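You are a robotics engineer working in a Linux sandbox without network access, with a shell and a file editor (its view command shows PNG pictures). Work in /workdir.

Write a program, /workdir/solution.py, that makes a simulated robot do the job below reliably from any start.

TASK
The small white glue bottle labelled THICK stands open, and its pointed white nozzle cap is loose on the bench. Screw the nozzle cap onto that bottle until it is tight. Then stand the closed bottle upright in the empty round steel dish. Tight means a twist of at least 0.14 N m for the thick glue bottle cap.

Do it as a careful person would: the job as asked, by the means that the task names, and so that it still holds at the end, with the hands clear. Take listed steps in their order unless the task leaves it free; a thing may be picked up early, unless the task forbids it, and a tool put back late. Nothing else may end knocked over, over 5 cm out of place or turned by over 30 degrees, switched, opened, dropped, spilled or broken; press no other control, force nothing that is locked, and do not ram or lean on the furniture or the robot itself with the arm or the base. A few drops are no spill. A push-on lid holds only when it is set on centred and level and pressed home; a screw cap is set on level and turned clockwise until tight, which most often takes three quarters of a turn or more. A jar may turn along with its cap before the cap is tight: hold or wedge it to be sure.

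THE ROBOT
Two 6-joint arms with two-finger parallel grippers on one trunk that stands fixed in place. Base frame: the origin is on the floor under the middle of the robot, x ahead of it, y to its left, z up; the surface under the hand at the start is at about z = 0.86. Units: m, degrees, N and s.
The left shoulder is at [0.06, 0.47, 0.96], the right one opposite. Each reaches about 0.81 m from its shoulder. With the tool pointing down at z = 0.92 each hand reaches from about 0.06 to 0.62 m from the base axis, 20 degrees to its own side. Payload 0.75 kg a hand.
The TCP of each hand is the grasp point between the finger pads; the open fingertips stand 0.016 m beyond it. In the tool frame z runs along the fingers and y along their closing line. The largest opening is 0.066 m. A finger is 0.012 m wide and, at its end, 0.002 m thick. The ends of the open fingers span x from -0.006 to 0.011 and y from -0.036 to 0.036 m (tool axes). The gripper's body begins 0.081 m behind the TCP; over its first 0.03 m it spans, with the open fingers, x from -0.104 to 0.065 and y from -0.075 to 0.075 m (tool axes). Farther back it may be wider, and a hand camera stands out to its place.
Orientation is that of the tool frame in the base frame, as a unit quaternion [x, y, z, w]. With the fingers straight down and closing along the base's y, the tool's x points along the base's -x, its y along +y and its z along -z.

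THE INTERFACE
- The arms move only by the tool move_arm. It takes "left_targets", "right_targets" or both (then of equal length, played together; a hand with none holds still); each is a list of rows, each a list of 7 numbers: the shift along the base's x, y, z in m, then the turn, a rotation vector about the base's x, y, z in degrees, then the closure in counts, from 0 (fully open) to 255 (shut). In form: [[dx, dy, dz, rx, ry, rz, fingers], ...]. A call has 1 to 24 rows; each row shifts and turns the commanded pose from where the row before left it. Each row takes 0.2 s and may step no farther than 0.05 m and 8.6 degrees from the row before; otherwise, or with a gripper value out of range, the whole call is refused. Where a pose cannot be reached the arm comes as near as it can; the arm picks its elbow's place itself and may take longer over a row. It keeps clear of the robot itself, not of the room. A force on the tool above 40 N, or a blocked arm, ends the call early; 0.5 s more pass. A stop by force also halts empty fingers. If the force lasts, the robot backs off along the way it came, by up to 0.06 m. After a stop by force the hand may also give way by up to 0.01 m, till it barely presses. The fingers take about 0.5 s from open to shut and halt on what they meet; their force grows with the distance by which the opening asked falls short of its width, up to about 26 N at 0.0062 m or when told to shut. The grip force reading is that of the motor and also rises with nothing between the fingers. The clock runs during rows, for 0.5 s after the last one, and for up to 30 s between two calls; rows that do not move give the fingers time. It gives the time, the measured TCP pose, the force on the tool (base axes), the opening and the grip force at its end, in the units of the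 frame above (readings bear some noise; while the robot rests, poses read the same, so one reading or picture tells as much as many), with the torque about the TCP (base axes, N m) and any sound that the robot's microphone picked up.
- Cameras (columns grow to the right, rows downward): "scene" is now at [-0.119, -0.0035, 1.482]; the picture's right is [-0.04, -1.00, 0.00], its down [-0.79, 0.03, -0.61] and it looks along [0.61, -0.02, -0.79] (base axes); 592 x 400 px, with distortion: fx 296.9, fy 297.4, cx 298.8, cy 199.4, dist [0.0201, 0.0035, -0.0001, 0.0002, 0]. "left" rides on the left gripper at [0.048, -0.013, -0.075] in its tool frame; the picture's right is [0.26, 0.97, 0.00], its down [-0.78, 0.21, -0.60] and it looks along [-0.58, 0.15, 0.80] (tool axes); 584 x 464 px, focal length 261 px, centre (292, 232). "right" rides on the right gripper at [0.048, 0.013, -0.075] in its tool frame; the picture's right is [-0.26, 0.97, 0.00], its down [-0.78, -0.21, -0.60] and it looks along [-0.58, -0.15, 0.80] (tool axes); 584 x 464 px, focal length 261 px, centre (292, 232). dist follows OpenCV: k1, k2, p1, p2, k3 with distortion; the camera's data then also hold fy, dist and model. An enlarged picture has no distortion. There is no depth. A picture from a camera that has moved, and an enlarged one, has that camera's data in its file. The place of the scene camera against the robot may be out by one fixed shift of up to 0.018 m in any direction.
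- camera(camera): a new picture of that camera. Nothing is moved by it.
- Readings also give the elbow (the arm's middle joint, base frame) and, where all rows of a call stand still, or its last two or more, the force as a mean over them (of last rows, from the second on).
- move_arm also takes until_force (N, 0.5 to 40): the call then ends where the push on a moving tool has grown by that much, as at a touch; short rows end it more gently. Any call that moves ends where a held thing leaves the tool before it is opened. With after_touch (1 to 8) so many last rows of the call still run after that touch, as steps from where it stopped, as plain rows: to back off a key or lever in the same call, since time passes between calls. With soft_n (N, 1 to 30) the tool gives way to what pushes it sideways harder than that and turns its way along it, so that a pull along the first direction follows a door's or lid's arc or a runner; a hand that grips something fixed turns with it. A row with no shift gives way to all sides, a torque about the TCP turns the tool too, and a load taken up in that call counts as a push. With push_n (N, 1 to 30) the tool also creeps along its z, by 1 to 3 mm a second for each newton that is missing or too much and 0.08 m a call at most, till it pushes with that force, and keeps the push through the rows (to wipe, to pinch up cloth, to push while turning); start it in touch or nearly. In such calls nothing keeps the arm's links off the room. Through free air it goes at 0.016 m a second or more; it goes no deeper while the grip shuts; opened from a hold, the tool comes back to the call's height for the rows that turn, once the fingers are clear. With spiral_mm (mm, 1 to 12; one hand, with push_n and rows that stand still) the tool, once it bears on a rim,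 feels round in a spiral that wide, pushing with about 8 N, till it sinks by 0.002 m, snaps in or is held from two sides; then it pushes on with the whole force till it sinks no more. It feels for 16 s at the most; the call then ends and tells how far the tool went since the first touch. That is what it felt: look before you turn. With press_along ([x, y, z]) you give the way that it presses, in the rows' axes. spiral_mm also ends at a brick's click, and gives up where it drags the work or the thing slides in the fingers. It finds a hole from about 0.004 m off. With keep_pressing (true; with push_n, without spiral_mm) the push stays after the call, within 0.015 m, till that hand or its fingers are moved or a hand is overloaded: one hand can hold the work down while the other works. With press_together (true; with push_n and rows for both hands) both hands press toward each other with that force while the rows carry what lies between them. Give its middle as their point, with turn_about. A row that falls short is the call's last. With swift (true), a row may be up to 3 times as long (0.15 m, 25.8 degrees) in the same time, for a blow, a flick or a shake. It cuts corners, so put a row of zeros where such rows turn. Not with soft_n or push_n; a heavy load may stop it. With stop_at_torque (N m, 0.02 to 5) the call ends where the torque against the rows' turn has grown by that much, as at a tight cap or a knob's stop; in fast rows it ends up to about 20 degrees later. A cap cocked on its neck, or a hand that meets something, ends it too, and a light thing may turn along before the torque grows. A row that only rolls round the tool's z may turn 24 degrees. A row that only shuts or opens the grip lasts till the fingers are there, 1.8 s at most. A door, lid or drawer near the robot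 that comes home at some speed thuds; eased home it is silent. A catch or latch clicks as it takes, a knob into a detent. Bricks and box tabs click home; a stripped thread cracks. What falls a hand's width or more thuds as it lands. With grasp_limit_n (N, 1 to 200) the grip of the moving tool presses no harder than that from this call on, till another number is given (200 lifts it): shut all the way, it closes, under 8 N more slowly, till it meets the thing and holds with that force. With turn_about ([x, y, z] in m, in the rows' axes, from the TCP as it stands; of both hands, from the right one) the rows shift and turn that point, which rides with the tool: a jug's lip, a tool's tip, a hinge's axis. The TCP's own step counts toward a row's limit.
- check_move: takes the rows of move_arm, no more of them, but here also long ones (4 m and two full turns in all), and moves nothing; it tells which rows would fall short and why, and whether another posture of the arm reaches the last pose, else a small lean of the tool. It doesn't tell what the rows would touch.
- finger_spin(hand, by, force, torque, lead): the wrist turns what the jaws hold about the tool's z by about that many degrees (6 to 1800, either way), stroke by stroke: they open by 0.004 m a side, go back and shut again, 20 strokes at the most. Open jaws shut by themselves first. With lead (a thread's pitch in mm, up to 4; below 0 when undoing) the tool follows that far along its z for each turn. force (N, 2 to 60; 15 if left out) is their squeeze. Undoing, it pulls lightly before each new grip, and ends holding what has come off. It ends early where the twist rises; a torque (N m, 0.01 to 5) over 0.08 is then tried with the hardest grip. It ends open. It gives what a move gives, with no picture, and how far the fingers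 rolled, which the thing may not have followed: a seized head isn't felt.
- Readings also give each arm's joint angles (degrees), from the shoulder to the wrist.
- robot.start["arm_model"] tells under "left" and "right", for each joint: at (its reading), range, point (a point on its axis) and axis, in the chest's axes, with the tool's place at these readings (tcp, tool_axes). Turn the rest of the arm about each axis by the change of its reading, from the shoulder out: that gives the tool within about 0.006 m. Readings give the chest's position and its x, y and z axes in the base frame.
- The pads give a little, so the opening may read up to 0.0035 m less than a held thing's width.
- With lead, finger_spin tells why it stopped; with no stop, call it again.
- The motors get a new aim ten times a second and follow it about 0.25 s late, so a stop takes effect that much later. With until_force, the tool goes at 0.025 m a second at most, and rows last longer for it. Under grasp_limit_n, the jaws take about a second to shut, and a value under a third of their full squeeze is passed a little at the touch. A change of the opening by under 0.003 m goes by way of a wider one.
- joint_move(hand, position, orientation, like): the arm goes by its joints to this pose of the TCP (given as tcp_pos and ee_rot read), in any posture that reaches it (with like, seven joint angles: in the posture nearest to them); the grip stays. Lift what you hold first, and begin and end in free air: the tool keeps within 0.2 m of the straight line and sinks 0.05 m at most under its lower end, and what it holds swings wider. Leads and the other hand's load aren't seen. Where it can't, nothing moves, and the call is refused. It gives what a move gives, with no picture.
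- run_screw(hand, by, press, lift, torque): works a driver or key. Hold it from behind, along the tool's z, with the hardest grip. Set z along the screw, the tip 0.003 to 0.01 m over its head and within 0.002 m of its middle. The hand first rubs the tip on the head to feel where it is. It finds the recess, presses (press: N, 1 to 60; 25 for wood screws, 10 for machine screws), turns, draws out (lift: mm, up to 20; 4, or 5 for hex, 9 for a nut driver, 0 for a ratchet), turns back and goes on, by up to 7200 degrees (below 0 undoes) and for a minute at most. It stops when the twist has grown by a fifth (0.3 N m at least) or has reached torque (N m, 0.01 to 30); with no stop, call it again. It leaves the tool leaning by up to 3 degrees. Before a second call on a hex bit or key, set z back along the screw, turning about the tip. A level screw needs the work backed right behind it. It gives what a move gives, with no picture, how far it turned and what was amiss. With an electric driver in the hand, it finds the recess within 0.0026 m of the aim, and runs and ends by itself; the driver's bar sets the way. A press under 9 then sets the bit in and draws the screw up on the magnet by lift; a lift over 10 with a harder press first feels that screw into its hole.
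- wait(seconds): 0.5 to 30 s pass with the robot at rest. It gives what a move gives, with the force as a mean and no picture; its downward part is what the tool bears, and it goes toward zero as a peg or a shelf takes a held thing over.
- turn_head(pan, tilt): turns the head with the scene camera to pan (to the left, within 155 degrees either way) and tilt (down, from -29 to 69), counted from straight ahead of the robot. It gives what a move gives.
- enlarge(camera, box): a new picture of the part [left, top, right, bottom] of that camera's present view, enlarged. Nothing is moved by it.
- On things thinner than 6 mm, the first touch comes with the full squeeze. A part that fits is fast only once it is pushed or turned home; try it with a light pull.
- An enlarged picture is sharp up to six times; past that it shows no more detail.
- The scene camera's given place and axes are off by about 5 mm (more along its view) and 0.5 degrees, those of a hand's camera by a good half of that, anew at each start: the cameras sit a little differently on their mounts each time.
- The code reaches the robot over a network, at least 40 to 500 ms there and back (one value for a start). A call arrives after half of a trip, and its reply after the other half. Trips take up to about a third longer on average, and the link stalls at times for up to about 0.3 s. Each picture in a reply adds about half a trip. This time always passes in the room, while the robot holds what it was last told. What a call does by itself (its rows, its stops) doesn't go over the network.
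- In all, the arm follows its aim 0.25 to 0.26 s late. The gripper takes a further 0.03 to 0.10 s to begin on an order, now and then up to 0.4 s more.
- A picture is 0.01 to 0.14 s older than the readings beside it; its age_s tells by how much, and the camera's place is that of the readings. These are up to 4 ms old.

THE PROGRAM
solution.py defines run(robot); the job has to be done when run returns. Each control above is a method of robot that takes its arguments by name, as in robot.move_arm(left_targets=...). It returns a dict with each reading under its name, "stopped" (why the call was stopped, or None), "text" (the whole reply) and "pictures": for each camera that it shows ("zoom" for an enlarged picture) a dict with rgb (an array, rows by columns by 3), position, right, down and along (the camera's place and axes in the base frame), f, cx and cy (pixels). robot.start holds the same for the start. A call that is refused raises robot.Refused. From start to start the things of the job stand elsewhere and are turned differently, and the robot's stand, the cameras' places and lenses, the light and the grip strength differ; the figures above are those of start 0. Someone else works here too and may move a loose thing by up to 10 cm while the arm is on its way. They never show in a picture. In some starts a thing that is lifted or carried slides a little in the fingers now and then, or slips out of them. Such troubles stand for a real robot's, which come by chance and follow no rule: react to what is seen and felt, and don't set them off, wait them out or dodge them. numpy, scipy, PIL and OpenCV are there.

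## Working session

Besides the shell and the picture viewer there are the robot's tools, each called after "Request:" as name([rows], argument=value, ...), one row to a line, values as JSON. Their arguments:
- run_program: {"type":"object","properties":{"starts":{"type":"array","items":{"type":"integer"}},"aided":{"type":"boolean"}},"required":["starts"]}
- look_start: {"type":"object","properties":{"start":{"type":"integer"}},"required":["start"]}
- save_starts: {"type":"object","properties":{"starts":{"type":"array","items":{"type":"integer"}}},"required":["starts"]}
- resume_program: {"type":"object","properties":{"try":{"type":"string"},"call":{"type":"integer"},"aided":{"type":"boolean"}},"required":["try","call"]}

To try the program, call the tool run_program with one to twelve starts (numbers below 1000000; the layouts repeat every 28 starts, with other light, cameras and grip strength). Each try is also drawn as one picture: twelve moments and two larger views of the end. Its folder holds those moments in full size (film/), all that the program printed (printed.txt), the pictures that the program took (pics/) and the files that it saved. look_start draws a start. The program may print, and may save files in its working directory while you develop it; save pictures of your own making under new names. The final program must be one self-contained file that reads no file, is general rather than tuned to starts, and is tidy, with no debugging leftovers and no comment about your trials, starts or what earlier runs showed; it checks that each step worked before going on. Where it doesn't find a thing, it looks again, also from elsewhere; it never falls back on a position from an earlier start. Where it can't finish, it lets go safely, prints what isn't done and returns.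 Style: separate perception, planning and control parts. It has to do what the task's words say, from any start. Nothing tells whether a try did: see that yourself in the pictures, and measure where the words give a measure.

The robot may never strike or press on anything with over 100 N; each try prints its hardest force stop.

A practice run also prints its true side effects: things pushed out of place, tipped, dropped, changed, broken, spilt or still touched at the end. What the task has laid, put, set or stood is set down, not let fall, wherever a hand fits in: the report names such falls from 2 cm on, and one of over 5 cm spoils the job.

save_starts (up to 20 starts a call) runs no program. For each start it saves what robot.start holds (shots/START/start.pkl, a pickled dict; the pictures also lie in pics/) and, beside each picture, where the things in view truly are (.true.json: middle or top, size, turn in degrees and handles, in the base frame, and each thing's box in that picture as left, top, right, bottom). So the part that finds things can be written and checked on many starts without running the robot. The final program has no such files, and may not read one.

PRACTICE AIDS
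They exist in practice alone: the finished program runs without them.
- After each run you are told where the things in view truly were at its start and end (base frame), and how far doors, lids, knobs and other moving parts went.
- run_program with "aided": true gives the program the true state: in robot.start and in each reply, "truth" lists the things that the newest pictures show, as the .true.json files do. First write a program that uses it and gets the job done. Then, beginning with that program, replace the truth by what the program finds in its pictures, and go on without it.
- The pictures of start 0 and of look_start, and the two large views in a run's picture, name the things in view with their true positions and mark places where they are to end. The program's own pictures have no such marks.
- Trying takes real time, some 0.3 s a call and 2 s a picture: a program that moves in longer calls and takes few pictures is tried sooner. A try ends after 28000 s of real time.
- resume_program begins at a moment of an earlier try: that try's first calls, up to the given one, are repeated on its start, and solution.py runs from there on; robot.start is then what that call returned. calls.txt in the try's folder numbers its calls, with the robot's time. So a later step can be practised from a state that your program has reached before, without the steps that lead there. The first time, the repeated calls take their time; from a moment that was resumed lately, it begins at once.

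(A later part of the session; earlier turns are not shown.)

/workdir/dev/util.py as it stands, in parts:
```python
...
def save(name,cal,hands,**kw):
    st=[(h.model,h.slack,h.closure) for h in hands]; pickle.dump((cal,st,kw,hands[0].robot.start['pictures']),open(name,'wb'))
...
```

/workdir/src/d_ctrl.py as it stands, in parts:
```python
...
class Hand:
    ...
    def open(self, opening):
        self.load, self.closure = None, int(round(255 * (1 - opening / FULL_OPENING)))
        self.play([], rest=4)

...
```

Request:
run_program(starts=[20,21,22,23,24,25,26,27,153,154,155,156], aided=false)

```text
start 20: the program ran to its end; ended at 324 s after 255 calls; force stops 0; side effects: none; picture: runs/047_start20/film.png
truly, at the start (base frame, m): thick glue bottle middle [0.494, -0.065, 0.889], turned 115.0 degrees; screw dish top [0.469, 0.162, 0.862], turned 43.0 degrees; thick glue bottle cap middle [0.45, -0.13, 0.881], turned -90.0 degrees; steel screw dish middle [0.469, 0.162, 0.869], turned 43.0 degrees; green battery middle [0.61, -0.135, 0.887], turned -90.0 degrees; black spare pickup middle [0.64, -0.21, 0.873], turned -90.0 degrees
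truly, at the end (base frame, m): thick glue bottle middle [0.471, 0.161, 0.893], turned 162.0 degrees; screw dish top [0.469, 0.162, 0.862], turned 43.0 degrees; pickup screw middle [0.61, 0.492, 0.865], turned -90.0 degrees; pickup screw middle [0.61, 0.522, 0.865], turned -90.0 degrees; thick glue bottle cap middle [0.471, 0.161, 0.935], turned -154.0 degrees; guitar bridge middle [0.645, 0.485, 0.869], turned -10.0 degrees; steel screw dish middle [0.469, 0.162, 0.869], turned 43.0 degrees; felt oil pad middle [0.635, 0.68, 0.877], turned -90.0 degrees; pickup selector switch middle [0.7, 0.316, 0.967], turned to -0.0 degrees (shut -22.0, open 22.0); green buffing compound bar middle [0.703, 0.432, 0.871], turned -84.0 degrees; soldering iron cord middle [0.71, -0.475, 0.868]; soldering iron middle [0.741, -0.335, 0.904], turned 0.0 degrees; black spare pickup middle [0.64, -0.21, 0.873], turned -90.0 degrees; old toothbrush middle [0.715, 0.58, 0.871], turned -88.0 degrees
truly, parts that move: pickup selector switch turns from -22 (shut) to 22 (open) degrees: -0 at the start, -0 to -0 on the way, -0 at the end; tailpiece turns from 0 (shut) to 110 (open) degrees: -0 at the start, -0 to -0 on the way, -0 at the end; bass thumbwheel turns from 0 (shut) to 360 (open) degrees: 0 at the start, 0 to 0 on the way, 0 at the end; treble thumbwheel turns from 0 (shut) to 360 (open) degrees: 0 at the start, 0 to 0 on the way, 0 at the end; top tool chest drawer slides from 0 (shut) to 375 (open) mm: 0 at the start, 0 to 0 on the way, 0 at the end
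The cap is turned to a twist of 0.29 N m.
Done: the bottle is closed tight and stands in the dish.

start 21: the program ran to its end; ended at 335 s after 247 calls; force stops 0; side effects: none; picture: runs/047_start21/film.png
truly, at the start (base frame, m): thick glue bottle middle [0.464, -0.023, 0.889], turned -28.0 degrees; screw dish top [0.369, 0.133, 0.862], turned -14.0 degrees; thick glue bottle cap middle [0.4, -0.13, 0.881], turned -90.0 degrees; steel screw dish middle [0.369, 0.133, 0.869], turned -14.0 degrees; green battery middle [0.56, -0.135, 0.887], turned -90.0 degrees; black spare pickup middle [0.59, -0.21, 0.873], turned -90.0 degrees; soldering iron middle [0.691, -0.335, 0.904], turned 0.0 degrees
truly, at the end (base frame, m): thick glue bottle middle [0.364, 0.136, 0.893], turned -27.0 degrees; screw dish top [0.364, 0.135, 0.862], turned -19.0 degrees; pickup screw middle [0.56, 0.491, 0.865], turned -90.0 degrees; pickup screw middle [0.56, 0.521, 0.865], turned -90.0 degrees; guitar bridge middle [0.595, 0.485, 0.869], turned -10.0 degrees; thick glue bottle cap middle [0.364, 0.136, 0.935], turned 97.0 degrees; steel screw dish middle [0.364, 0.135, 0.869], turned -19.0 degrees; pickup selector switch middle [0.65, 0.316, 0.967], turned to -0.0 degrees (shut -22.0, open 22.0); felt oil pad middle [0.585, 0.68, 0.877], turned -90.0 degrees; green buffing compound bar middle [0.653, 0.432, 0.871], turned -84.0 degrees; soldering iron cord middle [0.66, -0.475, 0.868]; soldering iron middle [0.691, -0.335, 0.904], turned 0.0 degrees; old toothbrush middle [0.665, 0.58, 0.871], turned -88.0 degrees; black spare pickup middle [0.59, -0.21, 0.873], turned -90.0 degrees
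truly, parts that move: pickup selector switch turns from -22 (shut) to 22 (open) degrees: -0 at the start, -0 to -0 on the way, -0 at the end; tailpiece turns from 0 (shut) to 110 (open) degrees: -0 at the start, -0 to -0 on the way, -0 at the end; bass thumbwheel turns from 0 (shut) to 360 (open) degrees: 0 at the start, 0 to 0 on the way, 0 at the end; treble thumbwheel turns from 0 (shut) to 360 (open) degrees: 0 at the start, 0 to 0 on the way, 0 at the end; top tool chest drawer slides from 0 (shut) to 375 (open) mm: 0 at the start, 0 to 0 on the way, 0 at the end
The cap is turned to a twist of 0.37 N m.
Done: the bottle is closed tight and stands in the dish.

start 22: the program ran to its end; ended at 277 s after 221 calls; force stops 0; side effects: none; picture: runs/047_start22/film.png
truly, at the start (base frame, m): thick glue bottle middle [0.339, 0.0, 0.889], turned 110.0 degrees; screw dish top [0.437, 0.135, 0.862], turned 92.0 degrees; thick glue bottle cap middle [0.4, -0.18, 0.881], turned -90.0 degrees; steel screw dish middle [0.437, 0.135, 0.869], turned 92.0 degrees; green battery middle [0.56, -0.185, 0.887], turned -90.0 degrees; black spare pickup middle [0.59, -0.26, 0.873], turned -90.0 degrees; pickup selector switch middle [0.65, 0.266, 0.967], turned to -0.0 degrees (shut -22.0, open 22.0); soldering iron middle [0.691, -0.385, 0.904], turned 0.0 degrees
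truly, at the end (base frame, m): thick glue bottle middle [0.438, 0.133, 0.893], turned -56.0 degrees; screw dish top [0.437, 0.134, 0.862], turned 92.0 degrees; pickup screw middle [0.56, 0.472, 0.865], turned -90.0 degrees; pickup screw middle [0.56, 0.442, 0.865], turned -90.0 degrees; guitar bridge middle [0.595, 0.435, 0.869], turned -10.0 degrees; felt oil pad middle [0.585, 0.63, 0.877], turned -90.0 degrees; thick glue bottle cap middle [0.438, 0.133, 0.935], turned -66.0 degrees; steel screw dish middle [0.437, 0.134, 0.869], turned 92.0 degrees; black spare pickup middle [0.59, -0.26, 0.873], turned -90.0 degrees; soldering iron middle [0.691, -0.385, 0.904], turned 0.0 degrees; green buffing compound bar middle [0.653, 0.382, 0.871], turned -84.0 degrees; soldering iron cord middle [0.66, -0.525, 0.868]; pickup selector switch middle [0.65, 0.266, 0.967], turned to -0.0 degrees (shut -22.0, open 22.0); green battery middle [0.56, -0.185, 0.887], turned -90.0 degrees; old toothbrush middle [0.665, 0.53, 0.871], turned -88.0 degrees; soldering iron stand middle [0.68, -0.385, 0.889], turned -90.0 degrees
truly, parts that move: pickup selector switch turns from -22 (shut) to 22 (open) degrees: -0 at the start, -0 to -0 on the way, -0 at the end; top tool chest drawer slides from 0 (shut) to 375 (open) mm: 0 at the start, 0 to 0 on the way, 0 at the end; bass thumbwheel turns from 0 (shut) to 360 (open) degrees: 0 at the start, 0 to 0 on the way, 0 at the end; tailpiece turns from 0 (shut) to 110 (open) degrees: -0 at the start, -0 to -0 on the way, -0 at the end; treble thumbwheel turns from 0 (shut) to 360 (open) degrees: 0 at the start, 0 to 0 on the way, 0 at the end; neck volume knob turns from 0 (shut) to 300 (open) degrees: 0 at the start, 0 to 0 on the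 way, 0 at the end
Beginning anew: the right camera does not show the bottle where it should be.
The cap is turned to a twist of 0.29 N m.
Done: the bottle is closed tight and stands in the dish.

start 23: the program ran to its end; ended at 301 s after 251 calls; force stops 0; side effects: none; picture: runs/047_start23/film.png
truly, at the start (base frame, m): thick glue bottle middle [0.395, 0.034, 0.889], turned -144.0 degrees; screw dish top [0.429, 0.151, 0.862], turned 58.0 degrees; steel screw dish middle [0.429, 0.151, 0.869], turned 58.0 degrees; thick glue bottle cap middle [0.4, -0.18, 0.881], turned -90.0 degrees; green battery middle [0.56, -0.185, 0.887], turned -90.0 degrees; pickup selector switch middle [0.65, 0.266, 0.967], turned to -0.0 degrees (shut -22.0, open 22.0); black spare pickup middle [0.59, -0.26, 0.873], turned -90.0 degrees; bass thumbwheel middle [0.711, 0.062, 0.971], turned to 0.0 degrees (shut 0.0, open 360.0); guitar bridge middle [0.595, 0.435, 0.869], turned -10.0 degrees
truly, at the end (base frame, m): thick glue bottle middle [0.43, 0.15, 0.893], turned 64.0 degrees; screw dish top [0.429, 0.151, 0.862], turned 58.0 degrees; pickup screw middle [0.56, 0.471, 0.865], turned -90.0 degrees; pickup screw middle [0.56, 0.441, 0.865], turned -90.0 degrees; guitar bridge middle [0.595, 0.435, 0.869], turned -10.0 degrees; thick glue bottle cap middle [0.43, 0.15, 0.935], turned -65.0 degrees; felt oil pad middle [0.585, 0.63, 0.877], turned -90.0 degrees; steel screw dish middle [0.429, 0.151, 0.869], turned 58.0 degrees; black spare pickup middle [0.59, -0.26, 0.873], turned -90.0 degrees; soldering iron middle [0.691, -0.385, 0.904], turned 0.0 degrees; green buffing compound bar middle [0.653, 0.382, 0.871], turned -84.0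 degrees; soldering iron cord middle [0.66, -0.525, 0.868]; pickup selector switch middle [0.65, 0.266, 0.967], turned to -0.0 degrees (shut -22.0, open 22.0); old toothbrush middle [0.665, 0.53, 0.871], turned -88.0 degrees; green battery middle [0.56, -0.185, 0.887], turned -90.0 degrees; soldering iron stand middle [0.68, -0.385, 0.889], turned -90.0 degrees
truly, parts that move: pickup selector switch turns from -22 (shut) to 22 (open) degrees: -0 at the start, -0 to -0 on the way, -0 at the end; bass thumbwheel turns from 0 (shut) to 360 (open) degrees: 0 at the start, 0 to 0 on the way, 0 at the end; tailpiece turns from 0 (shut) to 110 (open) degrees: -0 at the start, -0 to -0 on the way, -0 at the end; treble thumbwheel turns from 0 (shut) to 360 (open) degrees: 0 at the start, 0 to 0 on the way, 0 at the end; top tool chest drawer slides from 0 (shut) to 375 (open) mm: 0 at the start, 0 to 0 on the way, 0 at the end; neck volume knob turns from 0 (shut) to 300 (open) degrees: 0 at the start, 0 to 0 on the way, 0 at the end
The cap is turned to a twist of 0.34 N m.
Done: the bottle is closed tight and stands in the dish.

start 24: the program ran to its end; ended at 382 s after 271 calls; force stops 0; side effects: none; picture: runs/047_start24/film.png
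truly, at the start (base frame, m): thick glue bottle middle [0.499, -0.068, 0.889], turned 144.0 degrees; screw dish top [0.464, 0.132, 0.862], turned 170.0 degrees; thick glue bottle cap middle [0.4, -0.08, 0.881], turned -90.0 degrees; steel screw dish middle [0.464, 0.132, 0.869], turned 170.0 degrees; green battery middle [0.56, -0.085, 0.887], turned -90.0 degrees; black spare pickup middle [0.59, -0.16, 0.873], turned -90.0 degrees; soldering iron middle [0.691, -0.285, 0.904], turned 0.0 degrees; soldering iron stand middle [0.68, -0.285, 0.889], turned -90.0 degrees; bass thumbwheel middle [0.711, 0.162, 0.971], turned to 0.0 degrees (shut 0.0, open 360.0)
truly, at the end (base frame, m): thick glue bottle middle [0.464, 0.13, 0.893], turned 158.0 degrees; screw dish top [0.464, 0.132, 0.862], turned 170.0 degrees; pickup screw middle [0.56, 0.542, 0.865], turned -90.0 degrees; pickup screw middle [0.56, 0.572, 0.865], turned -90.0 degrees; guitar bridge middle [0.595, 0.535, 0.869], turned -10.0 degrees; pickup selector switch middle [0.65, 0.366, 0.967], turned to -0.0 degrees (shut -22.0, open 22.0); thick glue bottle cap middle [0.464, 0.13, 0.935], turned 145.0 degrees; green buffing compound bar middle [0.653, 0.482, 0.871], turned -84.0 degrees; steel screw dish middle [0.464, 0.132, 0.869], turned 170.0 degrees; soldering iron cord middle [0.66, -0.425, 0.868]; spare volume pot middle [0.614, -0.675, 0.873], turned -90.0 degrees; soldering iron middle [0.691, -0.285, 0.904], turned 0.0 degrees
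truly, parts that move: bass thumbwheel turns from 0 (shut) to 360 (open) degrees: 0 at the start, 0 to 0 on the way, 0 at the end; pickup selector switch turns from -22 (shut) to 22 (open) degrees: -0 at the start, -0 to -0 on the way, -0 at the end; tailpiece turns from 0 (shut) to 110 (open) degrees: -0 at the start, -0 to -0 on the way, -0 at the end; treble thumbwheel turns from 0 (shut) to 360 (open) degrees: 0 at the start, 0 to 0 on the way, 0 at the end; top tool chest drawer slides from 0 (shut) to 375 (open) mm: 0 at the start, 0 to 0 on the way, 0 at the end; spare pot's shaft turns from 0 (shut) to 300 (open) degrees: 0 at the start, 0 to 0 on the way, 0 at the end; neck volume knob turns from 0 (shut) to 300 (open) degrees: 0 at the start, 0 to 0 on the way, 0 at the end; neck tone knob turns from 0 (shut) to 300 (open) degrees: 0 at the start, 0 to 0 on the way, 0 at the end
The cap is turned to a twist of 0.22 N m.
Done: the bottle is closed tight and stands in the dish.

start 25: the program ran to its end; ended at 254 s after 219 calls; force stops 0; side effects: none; picture: runs/047_start25/film.png
truly, at the start (base frame, m): thick glue bottle middle [0.328, -0.079, 0.889], turned 31.0 degrees; screw dish top [0.423, 0.107, 0.862], turned 85.0 degrees; thick glue bottle cap middle [0.35, -0.13, 0.881], turned -90.0 degrees; steel screw dish middle [0.423, 0.107, 0.869], turned 85.0 degrees; green battery middle [0.51, -0.135, 0.887], turned -90.0 degrees; black spare pickup middle [0.54, -0.21, 0.873], turned -90.0 degrees; bass thumbwheel middle [0.661, 0.112, 0.971], turned to 0.0 degrees (shut 0.0, open 360.0); pickup selector switch middle [0.6, 0.316, 0.967], turned to -0.0 degrees (shut -22.0, open 22.0)
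truly, at the end (base frame, m): thick glue bottle middle [0.424, 0.106, 0.893], turned 143.0 degrees; screw dish top [0.423, 0.107, 0.862], turned 85.0 degrees; pickup screw middle [0.51, 0.492, 0.865], turned -90.0 degrees; pickup screw middle [0.51, 0.522, 0.865], turned -90.0 degrees; guitar bridge middle [0.545, 0.485, 0.869], turned -10.0 degrees; pickup selector switch middle [0.6, 0.316, 0.967], turned to -0.0 degrees (shut -22.0, open 22.0); felt oil pad middle [0.535, 0.68, 0.877], turned -90.0 degrees; green buffing compound bar middle [0.603, 0.432, 0.871], turned -84.0 degrees; soldering iron cord middle [0.61, -0.475, 0.868]; thick glue bottle cap middle [0.424, 0.106, 0.935], turned -31.0 degrees; soldering iron middle [0.641, -0.335, 0.904], turned 0.0 degrees; old toothbrush middle [0.615, 0.58, 0.871], turned -88.0 degrees; black spare pickup middle [0.54, -0.21, 0.873], turned -90.0 degrees; steel screw dish middle [0.423, 0.107, 0.869], turned 85.0 degrees
truly, parts that move: bass thumbwheel turns from 0 (shut) to 360 (open) degrees: 0 at the start, 0 to 0 on the way, 0 at the end; pickup selector switch turns from -22 (shut) to 22 (open) degrees: -0 at the start, -0 to -0 on the way, -0 at the end; tailpiece turns from 0 (shut) to 110 (open) degrees: -0 at the start, -0 to -0 on the way, -0 at the end; treble thumbwheel turns from 0 (shut) to 360 (open) degrees: 0 at the start, 0 to 0 on the way, 0 at the end; neck volume knob turns from 0 (shut) to 300 (open) degrees: 0 at the start, 0 to 0 on the way, 0 at the end
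The cap is turned to a twist of 0.28 N m.
Done: the bottle is closed tight and stands in the dish.

start 26: the program ran to its end; ended at 360 s after 229 calls; force stops 0; side effects: none; picture: runs/047_start26/film.png
truly, at the start (base frame, m): thick glue bottle middle [0.338, 0.004, 0.889], turned 28.0 degrees; screw dish top [0.454, -0.015, 0.862], turned -68.0 degrees; thick glue bottle cap middle [0.4, -0.18, 0.881], turned -90.0 degrees; steel screw dish middle [0.454, -0.015, 0.869], turned -68.0 degrees; green battery middle [0.56, -0.185, 0.887], turned -90.0 degrees; black spare pickup middle [0.59, -0.26, 0.873], turned -90.0 degrees; pickup selector switch middle [0.65, 0.266, 0.967], turned to -0.0 degrees (shut -22.0, open 22.0); bass thumbwheel middle [0.711, 0.062, 0.971], turned to 0.0 degrees (shut 0.0, open 360.0)
truly, at the end (base frame, m): thick glue bottle middle [0.453, -0.014, 0.893], turned -136.0 degrees; screw dish top [0.453, -0.013, 0.862], turned -68.0 degrees; pickup screw middle [0.56, 0.472, 0.865], turned -90.0 degrees; pickup screw middle [0.56, 0.442, 0.865], turned -90.0 degrees; guitar bridge middle [0.595, 0.435, 0.869], turned -10.0 degrees; felt oil pad middle [0.585, 0.63, 0.877], turned -90.0 degrees; green buffing compound bar middle [0.653, 0.382, 0.871], turned -84.0 degrees; pickup selector switch middle [0.65, 0.266, 0.967], turned to -0.0 degrees (shut -22.0, open 22.0); black spare pickup middle [0.59, -0.26, 0.873], turned -90.0 degrees; soldering iron middle [0.691, -0.385, 0.904], turned 0.0 degrees; old toothbrush middle [0.665, 0.53, 0.871], turned -88.0 degrees; soldering iron cord middle [0.66, -0.525, 0.868]; green battery middle [0.56, -0.185, 0.887], turned -90.0 degrees; soldering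 iron stand middle [0.68, -0.385, 0.889], turned -90.0 degrees
truly, parts that move: pickup selector switch turns from -22 (shut) to 22 (open) degrees: -0 at the start, -0 to -0 on the way, -0 at the end; bass thumbwheel turns from 0 (shut) to 360 (open) degrees: 0 at the start, 0 to 0 on the way, 0 at the end; tailpiece turns from 0 (shut) to 110 (open) degrees: -0 at the start, -0 to -0 on the way, -0 at the end; treble thumbwheel turns from 0 (shut) to 360 (open) degrees: 0 at the start, 0 to 0 on the way, 0 at the end; neck volume knob turns from 0 (shut) to 300 (open) degrees: 0 at the start, 0 to 0 on the way, 0 at the end
The cap is turned to a twist of 0.44 N m.
Done: the bottle is closed tight and stands in the dish.

start 27: the program ran to its end; ended at 306 s after 243 calls; force stops 0; side effects: none; picture: runs/047_start27/film.png
truly, at the start (base frame, m): thick glue bottle middle [0.501, 0.05, 0.889], turned -14.0 degrees; screw dish top [0.407, 0.061, 0.862], turned -4.0 degrees; thick glue bottle cap middle [0.4, -0.13, 0.881], turned -90.0 degrees; steel screw dish middle [0.407, 0.061, 0.869], turned -4.0 degrees; green battery middle [0.56, -0.135, 0.887], turned -90.0 degrees; black spare pickup middle [0.59, -0.21, 0.873], turned -90.0 degrees
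truly, at the end (base frame, m): thick glue bottle middle [0.405, 0.062, 0.893], turned 100.0 degrees; screw dish top [0.406, 0.063, 0.862], turned -1.0 degrees; pickup screw middle [0.56, 0.492, 0.865], turned -90.0 degrees; pickup screw middle [0.56, 0.522, 0.865], turned -90.0 degrees; guitar bridge middle [0.595, 0.485, 0.869], turned -10.0 degrees; pickup selector switch middle [0.65, 0.316, 0.967], turned to -0.0 degrees (shut -22.0, open 22.0); felt oil pad middle [0.585, 0.68, 0.877], turned -90.0 degrees; green buffing compound bar middle [0.653, 0.432, 0.871], turned -84.0 degrees; soldering iron cord middle [0.66, -0.475, 0.868]; soldering iron middle [0.691, -0.335, 0.904], turned 0.0 degrees; thick glue bottle cap middle [0.405, 0.062, 0.935], turned 164.0 degrees; black spare pickup middle [0.59, -0.21, 0.873], turned -90.0 degrees; old toothbrush middle [0.665, 0.58, 0.871], turned -88.0 degrees
truly, parts that move: pickup selector switch turns from -22 (shut) to 22 (open) degrees: -0 at the start, -0 to -0 on the way, -0 at the end; bass thumbwheel turns from 0 (shut) to 360 (open) degrees: 0 at the start, 0 to 0 on the way, 0 at the end; tailpiece turns from 0 (shut) to 110 (open) degrees: -0 at the start, -0 to -0 on the way, -0 at the end; treble thumbwheel turns from 0 (shut) to 360 (open) degrees: 0 at the start, 0 to 0 on the way, 0 at the end; neck volume knob turns from 0 (shut) to 300 (open) degrees: 0 at the start, 0 to 0 on the way, 0 at the end; neck tone knob turns from 0 (shut) to 300 (open) degrees: 0 at the start, 0 to 0 on the way, 0 at the end
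The cap is turned to a twist of 0.36 N m.
Done: the bottle is closed tight and stands in the dish.

start 153: the program ran to its end; ended at 245 s after 201 calls; force stops 0; side effects: none; picture: runs/047_start153/film.png
truly, at the start (base frame, m): thick glue bottle middle [0.263, 0.031, 0.889], turned 10.0 degrees; screw dish top [0.372, 0.296, 0.862], turned 119.0 degrees; pickup selector switch middle [0.6, 0.366, 0.967], turned to -0.0 degrees (shut -22.0, open 22.0); thick glue bottle cap middle [0.35, -0.08, 0.881], turned -90.0 degrees; steel screw dish middle [0.372, 0.296, 0.869], turned 119.0 degrees; green battery middle [0.51, -0.085, 0.887], turned -90.0 degrees; guitar bridge middle [0.545, 0.535, 0.869], turned -10.0 degrees; green buffing compound bar middle [0.603, 0.482, 0.871], turned -84.0 degrees; pickup screw middle [0.51, 0.572, 0.865], turned -90.0 degrees; gold guitar middle [0.7, 0.449, 0.926], turned -90.0 degrees; black spare pickup middle [0.54, -0.16, 0.873], turned -90.0 degrees; neck pickup middle [0.741, 0.275, 0.982], turned -108.0 degrees; braided pickup lead middle [0.737, 0.24, 0.894]; old toothbrush middle [0.615, 0.63, 0.871], turned -88.0 degrees; soldering iron middle [0.641, -0.285, 0.904], turned 0.0 degrees; tailpiece middle [0.7, 0.04, 0.966], turned to -0.0 degrees (shut 0.0, open 110.0)
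truly, at the end (base frame, m): thick glue bottle middle [0.373, 0.294, 0.893], turned -105.0 degrees; screw dish top [0.373, 0.296, 0.862], turned 119.0 degrees; thick glue bottle cap middle [0.373, 0.294, 0.935], turned -4.0 degrees; steel screw dish middle [0.373, 0.296, 0.869], turned 119.0 degrees; pickup screw middle [0.51, 0.542, 0.865], turned -90.0 degrees; pickup screw middle [0.51, 0.572, 0.865], turned -90.0 degrees; guitar bridge middle [0.545, 0.535, 0.869], turned -10.0 degrees; pickup selector switch middle [0.6, 0.366, 0.967], turned to -0.0 degrees (shut -22.0, open 22.0); green buffing compound bar middle [0.603, 0.482, 0.871], turned -84.0 degrees; soldering iron cord middle [0.61, -0.425, 0.868]; felt oil pad middle [0.535, 0.73, 0.877], turned -90.0 degrees; spare volume pot middle [0.564, -0.675, 0.873], turned -90.0 degrees; soldering iron middle [0.641, -0.285, 0.904], turned 0.0 degrees
truly, parts that move: pickup selector switch turns from -22 (shut) to 22 (open) degrees: -0 at the start, -0 to -0 on the way, -0 at the end; tailpiece turns from 0 (shut) to 110 (open) degrees: -0 at the start, -0 to -0 on the way, -0 at the end; top tool chest drawer slides from 0 (shut) to 375 (open) mm: 0 at the start, 0 to 0 on the way, 0 at the end; neck volume knob turns from 0 (shut) to 300 (open) degrees: 0 at the start, 0 to 0 on the way, 0 at the end; bass thumbwheel turns from 0 (shut) to 360 (open) degrees: 0 at the start, 0 to 0 on the way, 0 at the end; spare pot's shaft turns from 0 (shut) to 300 (open) degrees: 0 at the start, 0 to 0 on the way, 0 at the end
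The cap is turned to a twist of 0.29 N m.
Done: the bottle is closed tight and stands in the dish.

start 154: the program ran to its end; ended at 311 s after 251 calls; force stops 0; side effects: none; picture: runs/047_start154/film.png
truly, at the start (base frame, m): thick glue bottle middle [0.49, 0.053, 0.889], turned 168.0 degrees; screw dish top [0.354, 0.144, 0.862], turned -22.0 degrees; steel screw dish middle [0.354, 0.144, 0.869], turned -22.0 degrees; thick glue bottle cap middle [0.4, -0.08, 0.881], turned -90.0 degrees; green battery middle [0.56, -0.085, 0.887], turned -90.0 degrees; pickup selector switch middle [0.65, 0.366, 0.967], turned to -0.0 degrees (shut -22.0, open 22.0); bass thumbwheel middle [0.711, 0.162, 0.971], turned to 0.0 degrees (shut 0.0, open 360.0); black spare pickup middle [0.59, -0.16, 0.873], turned -90.0 degrees; gold guitar middle [0.75, 0.449, 0.926], turned -90.0 degrees; tailpiece middle [0.75, 0.04, 0.966], turned to -0.0 degrees (shut 0.0, open 110.0); treble thumbwheel middle [0.789, 0.165, 0.971], turned to 0.0 degrees (shut 0.0, open 360.0); guitar bridge middle [0.595, 0.535, 0.869], turned -10.0 degrees; green buffing compound bar middle [0.653, 0.482, 0.871], turned -84.0 degrees; neck pickup middle [0.791, 0.275, 0.982], turned -108.0 degrees
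truly, at the end (base frame, m): thick glue bottle middle [0.355, 0.145, 0.893], turned -177.0 degrees; screw dish top [0.354, 0.144, 0.862], turned -22.0 degrees; pickup screw middle [0.56, 0.542, 0.865], turned -90.0 degrees; pickup screw middle [0.56, 0.572, 0.865], turned -90.0 degrees; thick glue bottle cap middle [0.355, 0.145, 0.935], turned -38.0 degrees; guitar bridge middle [0.595, 0.535, 0.869], turned -10.0 degrees; steel screw dish middle [0.354, 0.144, 0.869], turned -22.0 degrees; pickup selector switch middle [0.65, 0.366, 0.967], turned to -0.0 degrees (shut -22.0, open 22.0); green buffing compound bar middle [0.653, 0.482, 0.871], turned -84.0 degrees; soldering iron cord middle [0.66, -0.425, 0.868]; spare volume pot middle [0.614, -0.675, 0.873], turned -90.0 degrees
truly, parts that move: pickup selector switch turns from -22 (shut) to 22 (open) degrees: -0 at the start, -0 to -0 on the way, -0 at the end; bass thumbwheel turns from 0 (shut) to 360 (open) degrees: 0 at the start, 0 to 0 on the way, 0 at the end; tailpiece turns from 0 (shut) to 110 (open) degrees: -0 at the start, -0 to -0 on the way, -0 at the end; treble thumbwheel turns from 0 (shut) to 360 (open) degrees: 0 at the start, 0 to 0 on the way, 0 at the end; spare pot's shaft turns from 0 (shut) to 300 (open) degrees: 0 at the start, 0 to 0 on the way, 0 at the end; neck volume knob turns from 0 (shut) to 300 (open) degrees: 0 at the start, 0 to 0 on the way, 0 at the end; top tool chest drawer slides from 0 (shut) to 375 (open) mm: 0 at the start, 0 to 0 on the way, 0 at the end; second tool chest drawer slides from 0 (shut) to 375 (open) mm: 0 at the start, 0 to 0 on the way, 0 at the end
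The cap is turned to a twist of 0.31 N m.
Done: the bottle is closed tight and stands in the dish.

start 155: the program ran to its end; ended at 382 s after 239 calls; force stops 0; side effects: none; picture: runs/047_start155/film.png
truly, at the start (base frame, m): thick glue bottle middle [0.439, -0.161, 0.889], turned -77.0 degrees; screw dish top [0.375, 0.192, 0.862], turned -81.0 degrees; thick glue bottle cap middle [0.35, -0.18, 0.881], turned -90.0 degrees; green battery middle [0.51, -0.185, 0.887], turned -90.0 degrees; steel screw dish middle [0.375, 0.192, 0.869], turned -81.0 degrees; black spare pickup middle [0.54, -0.26, 0.873], turned -90.0 degrees; soldering iron middle [0.641, -0.385, 0.904], turned 0.0 degrees; soldering iron stand middle [0.63, -0.385, 0.889], turned -90.0 degrees; black test probe middle [0.665, -0.308, 0.868], turned 180.0 degrees; red test probe middle [0.671, -0.286, 0.868], turned 180.0 degrees; bass thumbwheel middle [0.661, 0.062, 0.971], turned to 0.0 degrees (shut 0.0, open 360.0); pickup selector switch middle [0.6, 0.266, 0.967], turned to -0.0 degrees (shut -22.0, open 22.0); tailpiece middle [0.7, -0.06, 0.966], turned to -0.0 degrees (shut 0.0, open 110.0); soldering iron cord middle [0.61, -0.525, 0.868]
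truly, at the end (base frame, m): thick glue bottle middle [0.376, 0.191, 0.893], turned 118.0 degrees; screw dish top [0.375, 0.191, 0.862], turned -81.0 degrees; pickup screw middle [0.51, 0.472, 0.865], turned -90.0 degrees; thick glue bottle cap middle [0.376, 0.191, 0.935], turned 119.0 degrees; pickup screw middle [0.51, 0.442, 0.865], turned -90.0 degrees; steel screw dish middle [0.375, 0.191, 0.869], turned -81.0 degrees; guitar bridge middle [0.545, 0.435, 0.869], turned -10.0 degrees; felt oil pad middle [0.535, 0.63, 0.877], turned -90.0 degrees; black spare pickup middle [0.54, -0.26, 0.873], turned -90.0 degrees; soldering iron middle [0.641, -0.385, 0.904], turned 0.0 degrees; green buffing compound bar middle [0.603, 0.382, 0.871], turned -84.0 degrees; soldering iron cord middle [0.61, -0.525, 0.868]; pickup selector switch middle [0.6, 0.266, 0.967], turned to -0.0 degrees (shut -22.0, open 22.0); green battery middle [0.51, -0.185, 0.887], turned -90.0 degrees; old toothbrush middle [0.615, 0.53, 0.871], turned -88.0 degrees; soldering iron stand middle [0.63, -0.385, 0.889], turned -90.0 degrees
truly, parts that move: bass thumbwheel turns from 0 (shut) to 360 (open) degrees: 0 at the start, 0 to 0 on the way, 0 at the end; pickup selector switch turns from -22 (shut) to 22 (open) degrees: -0 at the start, -0 to -0 on the way, -0 at the end; tailpiece turns from 0 (shut) to 110 (open) degrees: -0 at the start, -0 to -0 on the way, -0 at the end; treble thumbwheel turns from 0 (shut) to 360 (open) degrees: 0 at the start, 0 to 0 on the way, 0 at the end; top tool chest drawer slides from 0 (shut) to 375 (open) mm: 0 at the start, 0 to 0 on the way, 0 at the end; second tool chest drawer slides from 0 (shut) to 375 (open) mm: 0 at the start, 0 to 0 on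 the way, 0 at the end; neck volume knob turns from 0 (shut) to 300 (open) degrees: 0 at the start, 0 to 0 on the way, 0 at the end
The cap is turned to a twist of 0.29 N m.
Done: the bottle is closed tight and stands in the dish.

start 156: the program ran to its end; ended at 257 s after 221 calls; force stops 0; side effects: none; picture: runs/047_start156/film.png
truly, at the start (base frame, m): thick glue bottle middle [0.401, -0.075, 0.889], turned -176.0 degrees; screw dish top [0.315, 0.068, 0.862], turned -175.0 degrees; thick glue bottle cap middle [0.35, -0.13, 0.881], turned -90.0 degrees; steel screw dish middle [0.315, 0.068, 0.869], turned -175.0 degrees; green battery middle [0.51, -0.135, 0.887], turned -90.0 degrees; black spare pickup middle [0.54, -0.21, 0.873], turned -90.0 degrees; soldering iron middle [0.641, -0.335, 0.904], turned 0.0 degrees; bass thumbwheel middle [0.661, 0.112, 0.971], turned to 0.0 degrees (shut 0.0, open 360.0); soldering iron stand middle [0.63, -0.335, 0.889], turned -90.0 degrees; black test probe middle [0.665, -0.258, 0.868], turned 180.0 degrees; red test probe middle [0.671, -0.236, 0.868], turned 180.0 degrees; tailpiece middle [0.7, -0.01, 0.966], turned to -0.0 degrees (shut 0.0, open 110.0)
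truly, at the end (base frame, m): thick glue bottle middle [0.315, 0.068, 0.893], turned 52.0 degrees; screw dish top [0.315, 0.068, 0.862], turned -176.0 degrees; pickup screw middle [0.51, 0.492, 0.865], turned -90.0 degrees; pickup screw middle [0.51, 0.522, 0.865], turned -90.0 degrees; guitar bridge middle [0.545, 0.485, 0.869], turned -10.0 degrees; felt oil pad middle [0.535, 0.68, 0.877], turned -90.0 degrees; green buffing compound bar middle [0.603, 0.432, 0.871], turned -84.0 degrees; soldering iron cord middle [0.61, -0.475, 0.868]; soldering iron middle [0.641, -0.335, 0.904], turned 0.0 degrees; thick glue bottle cap middle [0.315, 0.068, 0.935], turned -37.0 degrees; old toothbrush middle [0.615, 0.58, 0.871], turned -88.0 degrees; black spare pickup middle [0.54, -0.21, 0.873], turned -90.0 degrees
truly, parts that move: bass thumbwheel turns from 0 (shut) to 360 (open) degrees: 0 at the start, 0 to 0 on the way, 0 at the end; tailpiece turns from 0 (shut) to 110 (open) degrees: -0 at the start, -0 to -0 on the way, -0 at the end; top tool chest drawer slides from 0 (shut) to 375 (open) mm: 0 at the start, 0 to 0 on the way, 0 at the end; treble thumbwheel turns from 0 (shut) to 360 (open) degrees: 0 at the start, 0 to 0 on the way, 0 at the end; neck volume knob turns from 0 (shut) to 300 (open) degrees: 0 at the start, 0 to 0 on the way, 0 at the end
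The cap is turned to a twist of 0.38 N m.
Done: the bottle is closed tight and stands in the dish.
```

View /workdir/runs/047_start26/film.png

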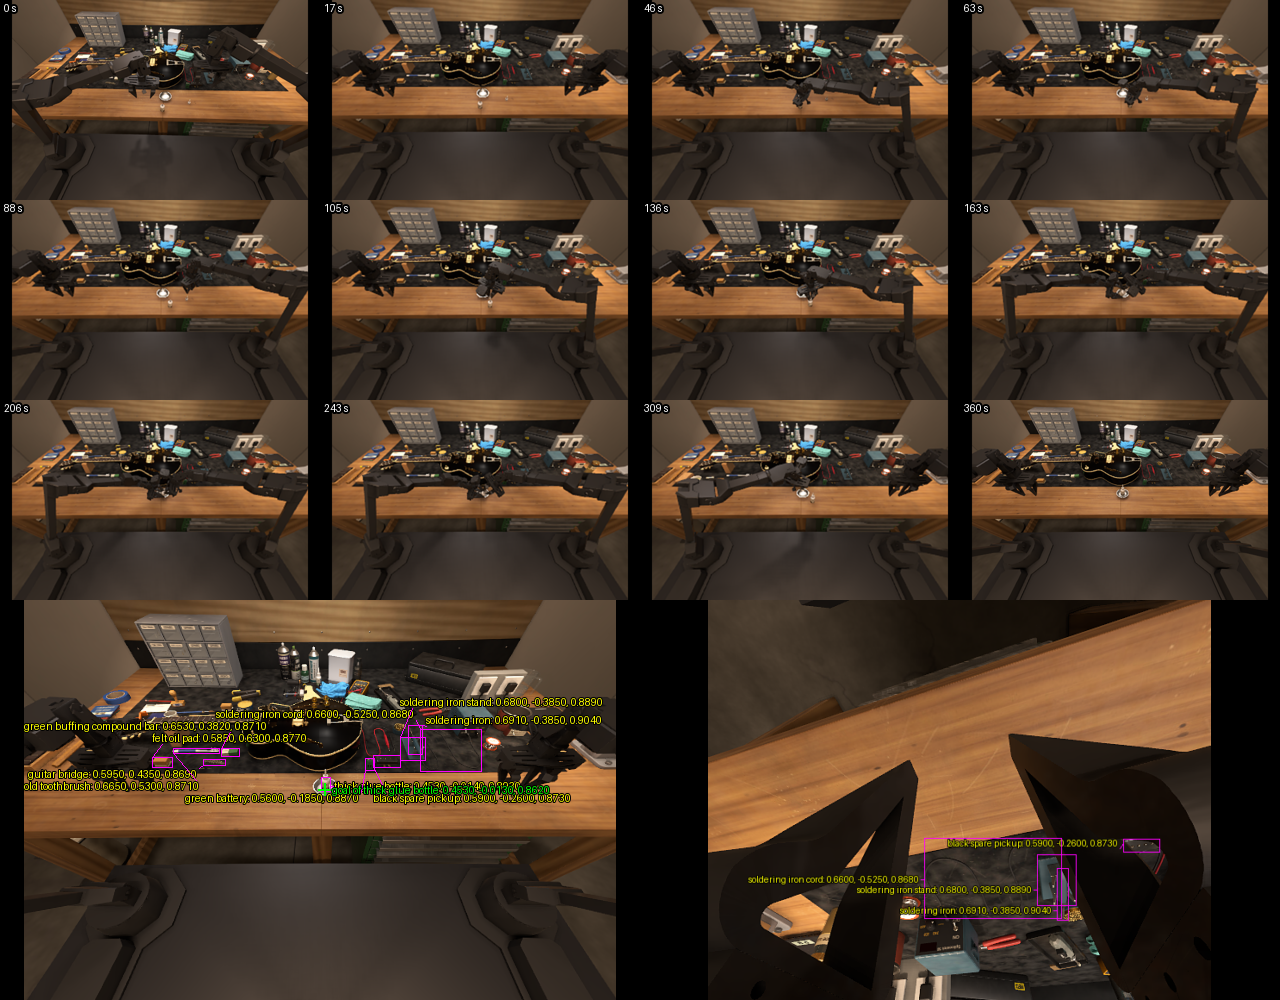

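View /workdir/runs/047_start22/film.png

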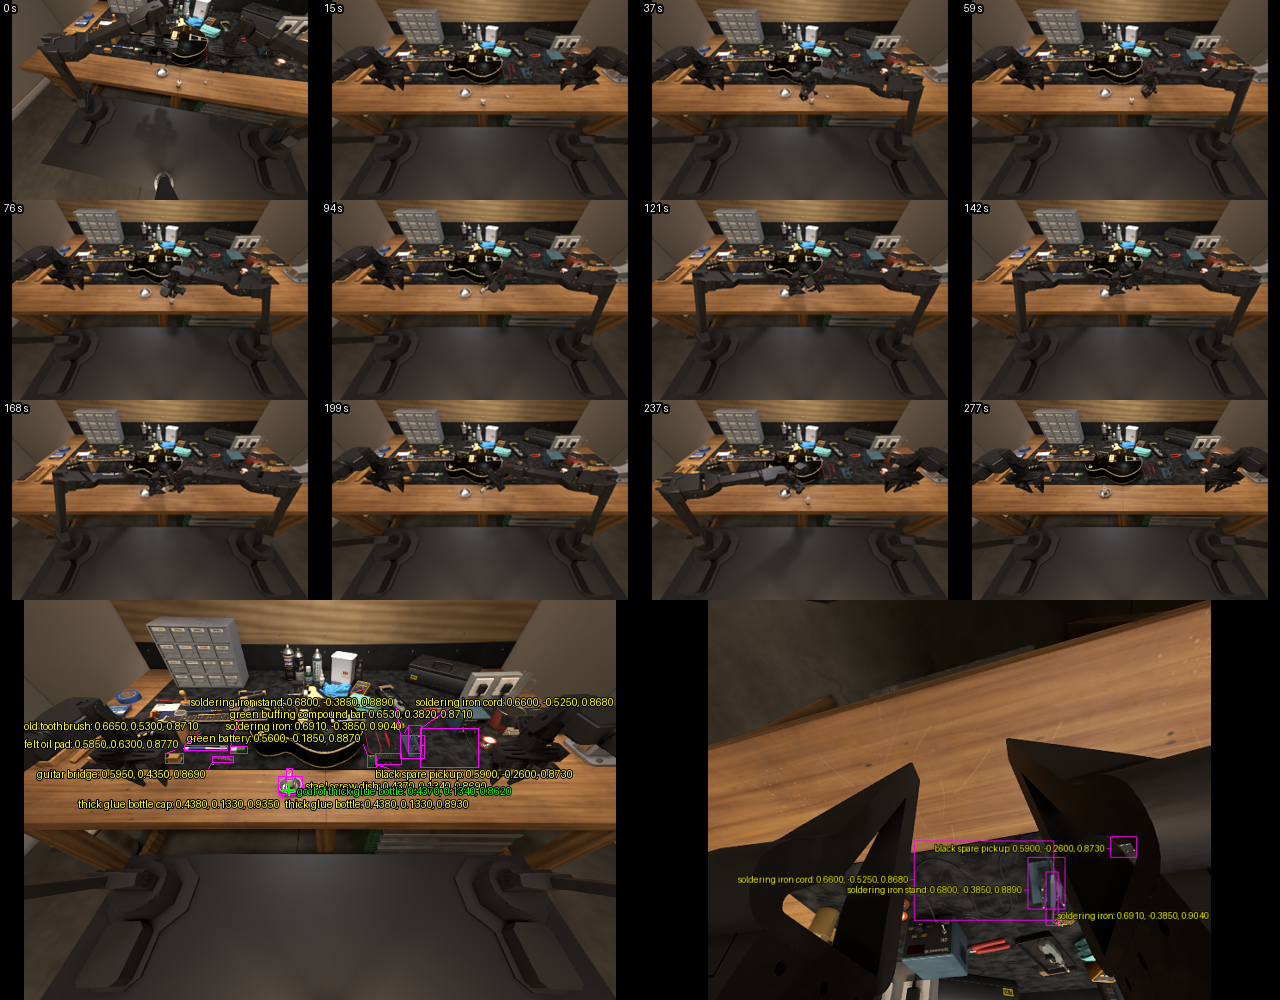

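View /workdir/runs/047_start24/film.png

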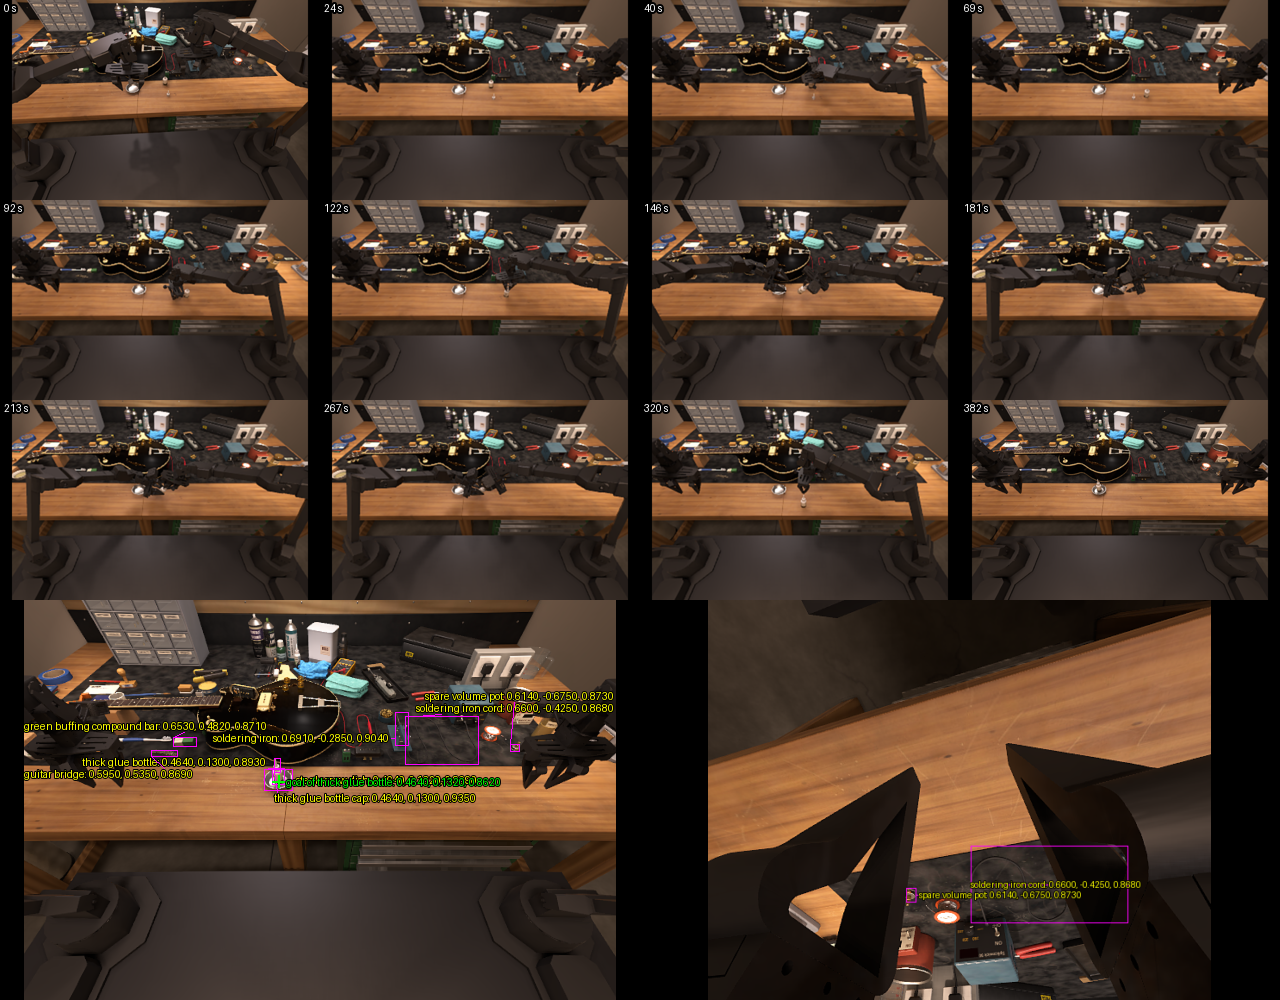

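```bash
cd /workdir && ls runs/047_start26 runs/047_start26/film && ls runs/047_start26/pics | tail -12 && tail -25 runs/047_start26/calls.txt | cut -c1-200
```

```text
runs/047_start26:
calls.txt
film
film.png
pics
printed.txt
solution.py

runs/047_start26/film:
00_0s.png
01_17s.png
02_46s.png
03_63s.png
04_88s.png
05_105s.png
06_136s.png
07_163s.png
08_206s.png
09_243s.png
10_309s.png
11_360s.png
245_zoom.json
245_zoom.png
246_zoom.json
246_zoom.png
247_zoom.json
247_zoom.png
263_zoom.json
263_zoom.png
264_zoom.json
264_zoom.png
265_zoom.json
265_zoom.png
205 320.7 s move_arm
206 322.0 s move_arm
207 325.7 s move_arm
208 327.5 s move_arm
209 329.6 s move_arm
210 330.0 s enlarge
211 330.8 s enlarge
212 331.7 s enlarge
213 333.8 s move_arm
214 335.1 s move_arm
215 336.6 s move_arm
216 337.9 s move_arm
217 339.2 s move_arm
218 340.5 s move_arm
219 341.8 s move_arm
220 343.1 s move_arm
221 344.4 s move_arm
222 345.7 s move_arm
223 347.6 s move_arm
224 350.5 s move_arm
225 352.3 s move_arm
226 357.6 s move_arm
227 358.0 s enlarge
228 358.6 s enlarge
229 359.2 s enlarge
```

```bash
cd /workdir && cat > dev/endsheet.py <<'EOF'
import glob, sys
from PIL import Image, ImageDraw
run = sys.argv[1]
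dirs = sorted(glob.glob(f'runs/{run}_start*'), key=lambda d: int(d.split('start')[1]))
W, H = 330, 330
sheet = Image.new('RGB', (W*4, H*((len(dirs)+3)//4)))
for i, d in enumerate(dirs):
    p = sorted(glob.glob(d + '/pics/*_zoom.png'), key=lambda s: int(s.split('/')[-1].split('_')[0]))[-1]
    im = Image.open(p).convert('RGB')
    im.thumbnail((W, H))
    sheet.paste(im, ((i % 4)*W, (i//4)*H))
    ImageDraw.Draw(sheet).text(((i % 4)*W+4, (i//4)*H+4), d.split('_')[1], fill=(255, 255, 0))
sheet.save(f'dev/end_{run}.png')
print(sheet.size)
EOF
python3 dev/endsheet.py 047; python3 -c "
from PIL import Image
im=Image.open('/workdir/runs/047_start26/pics/265_zoom.png'); print(im.size)"
```

```text
(1320, 990)
(592, 399)
```

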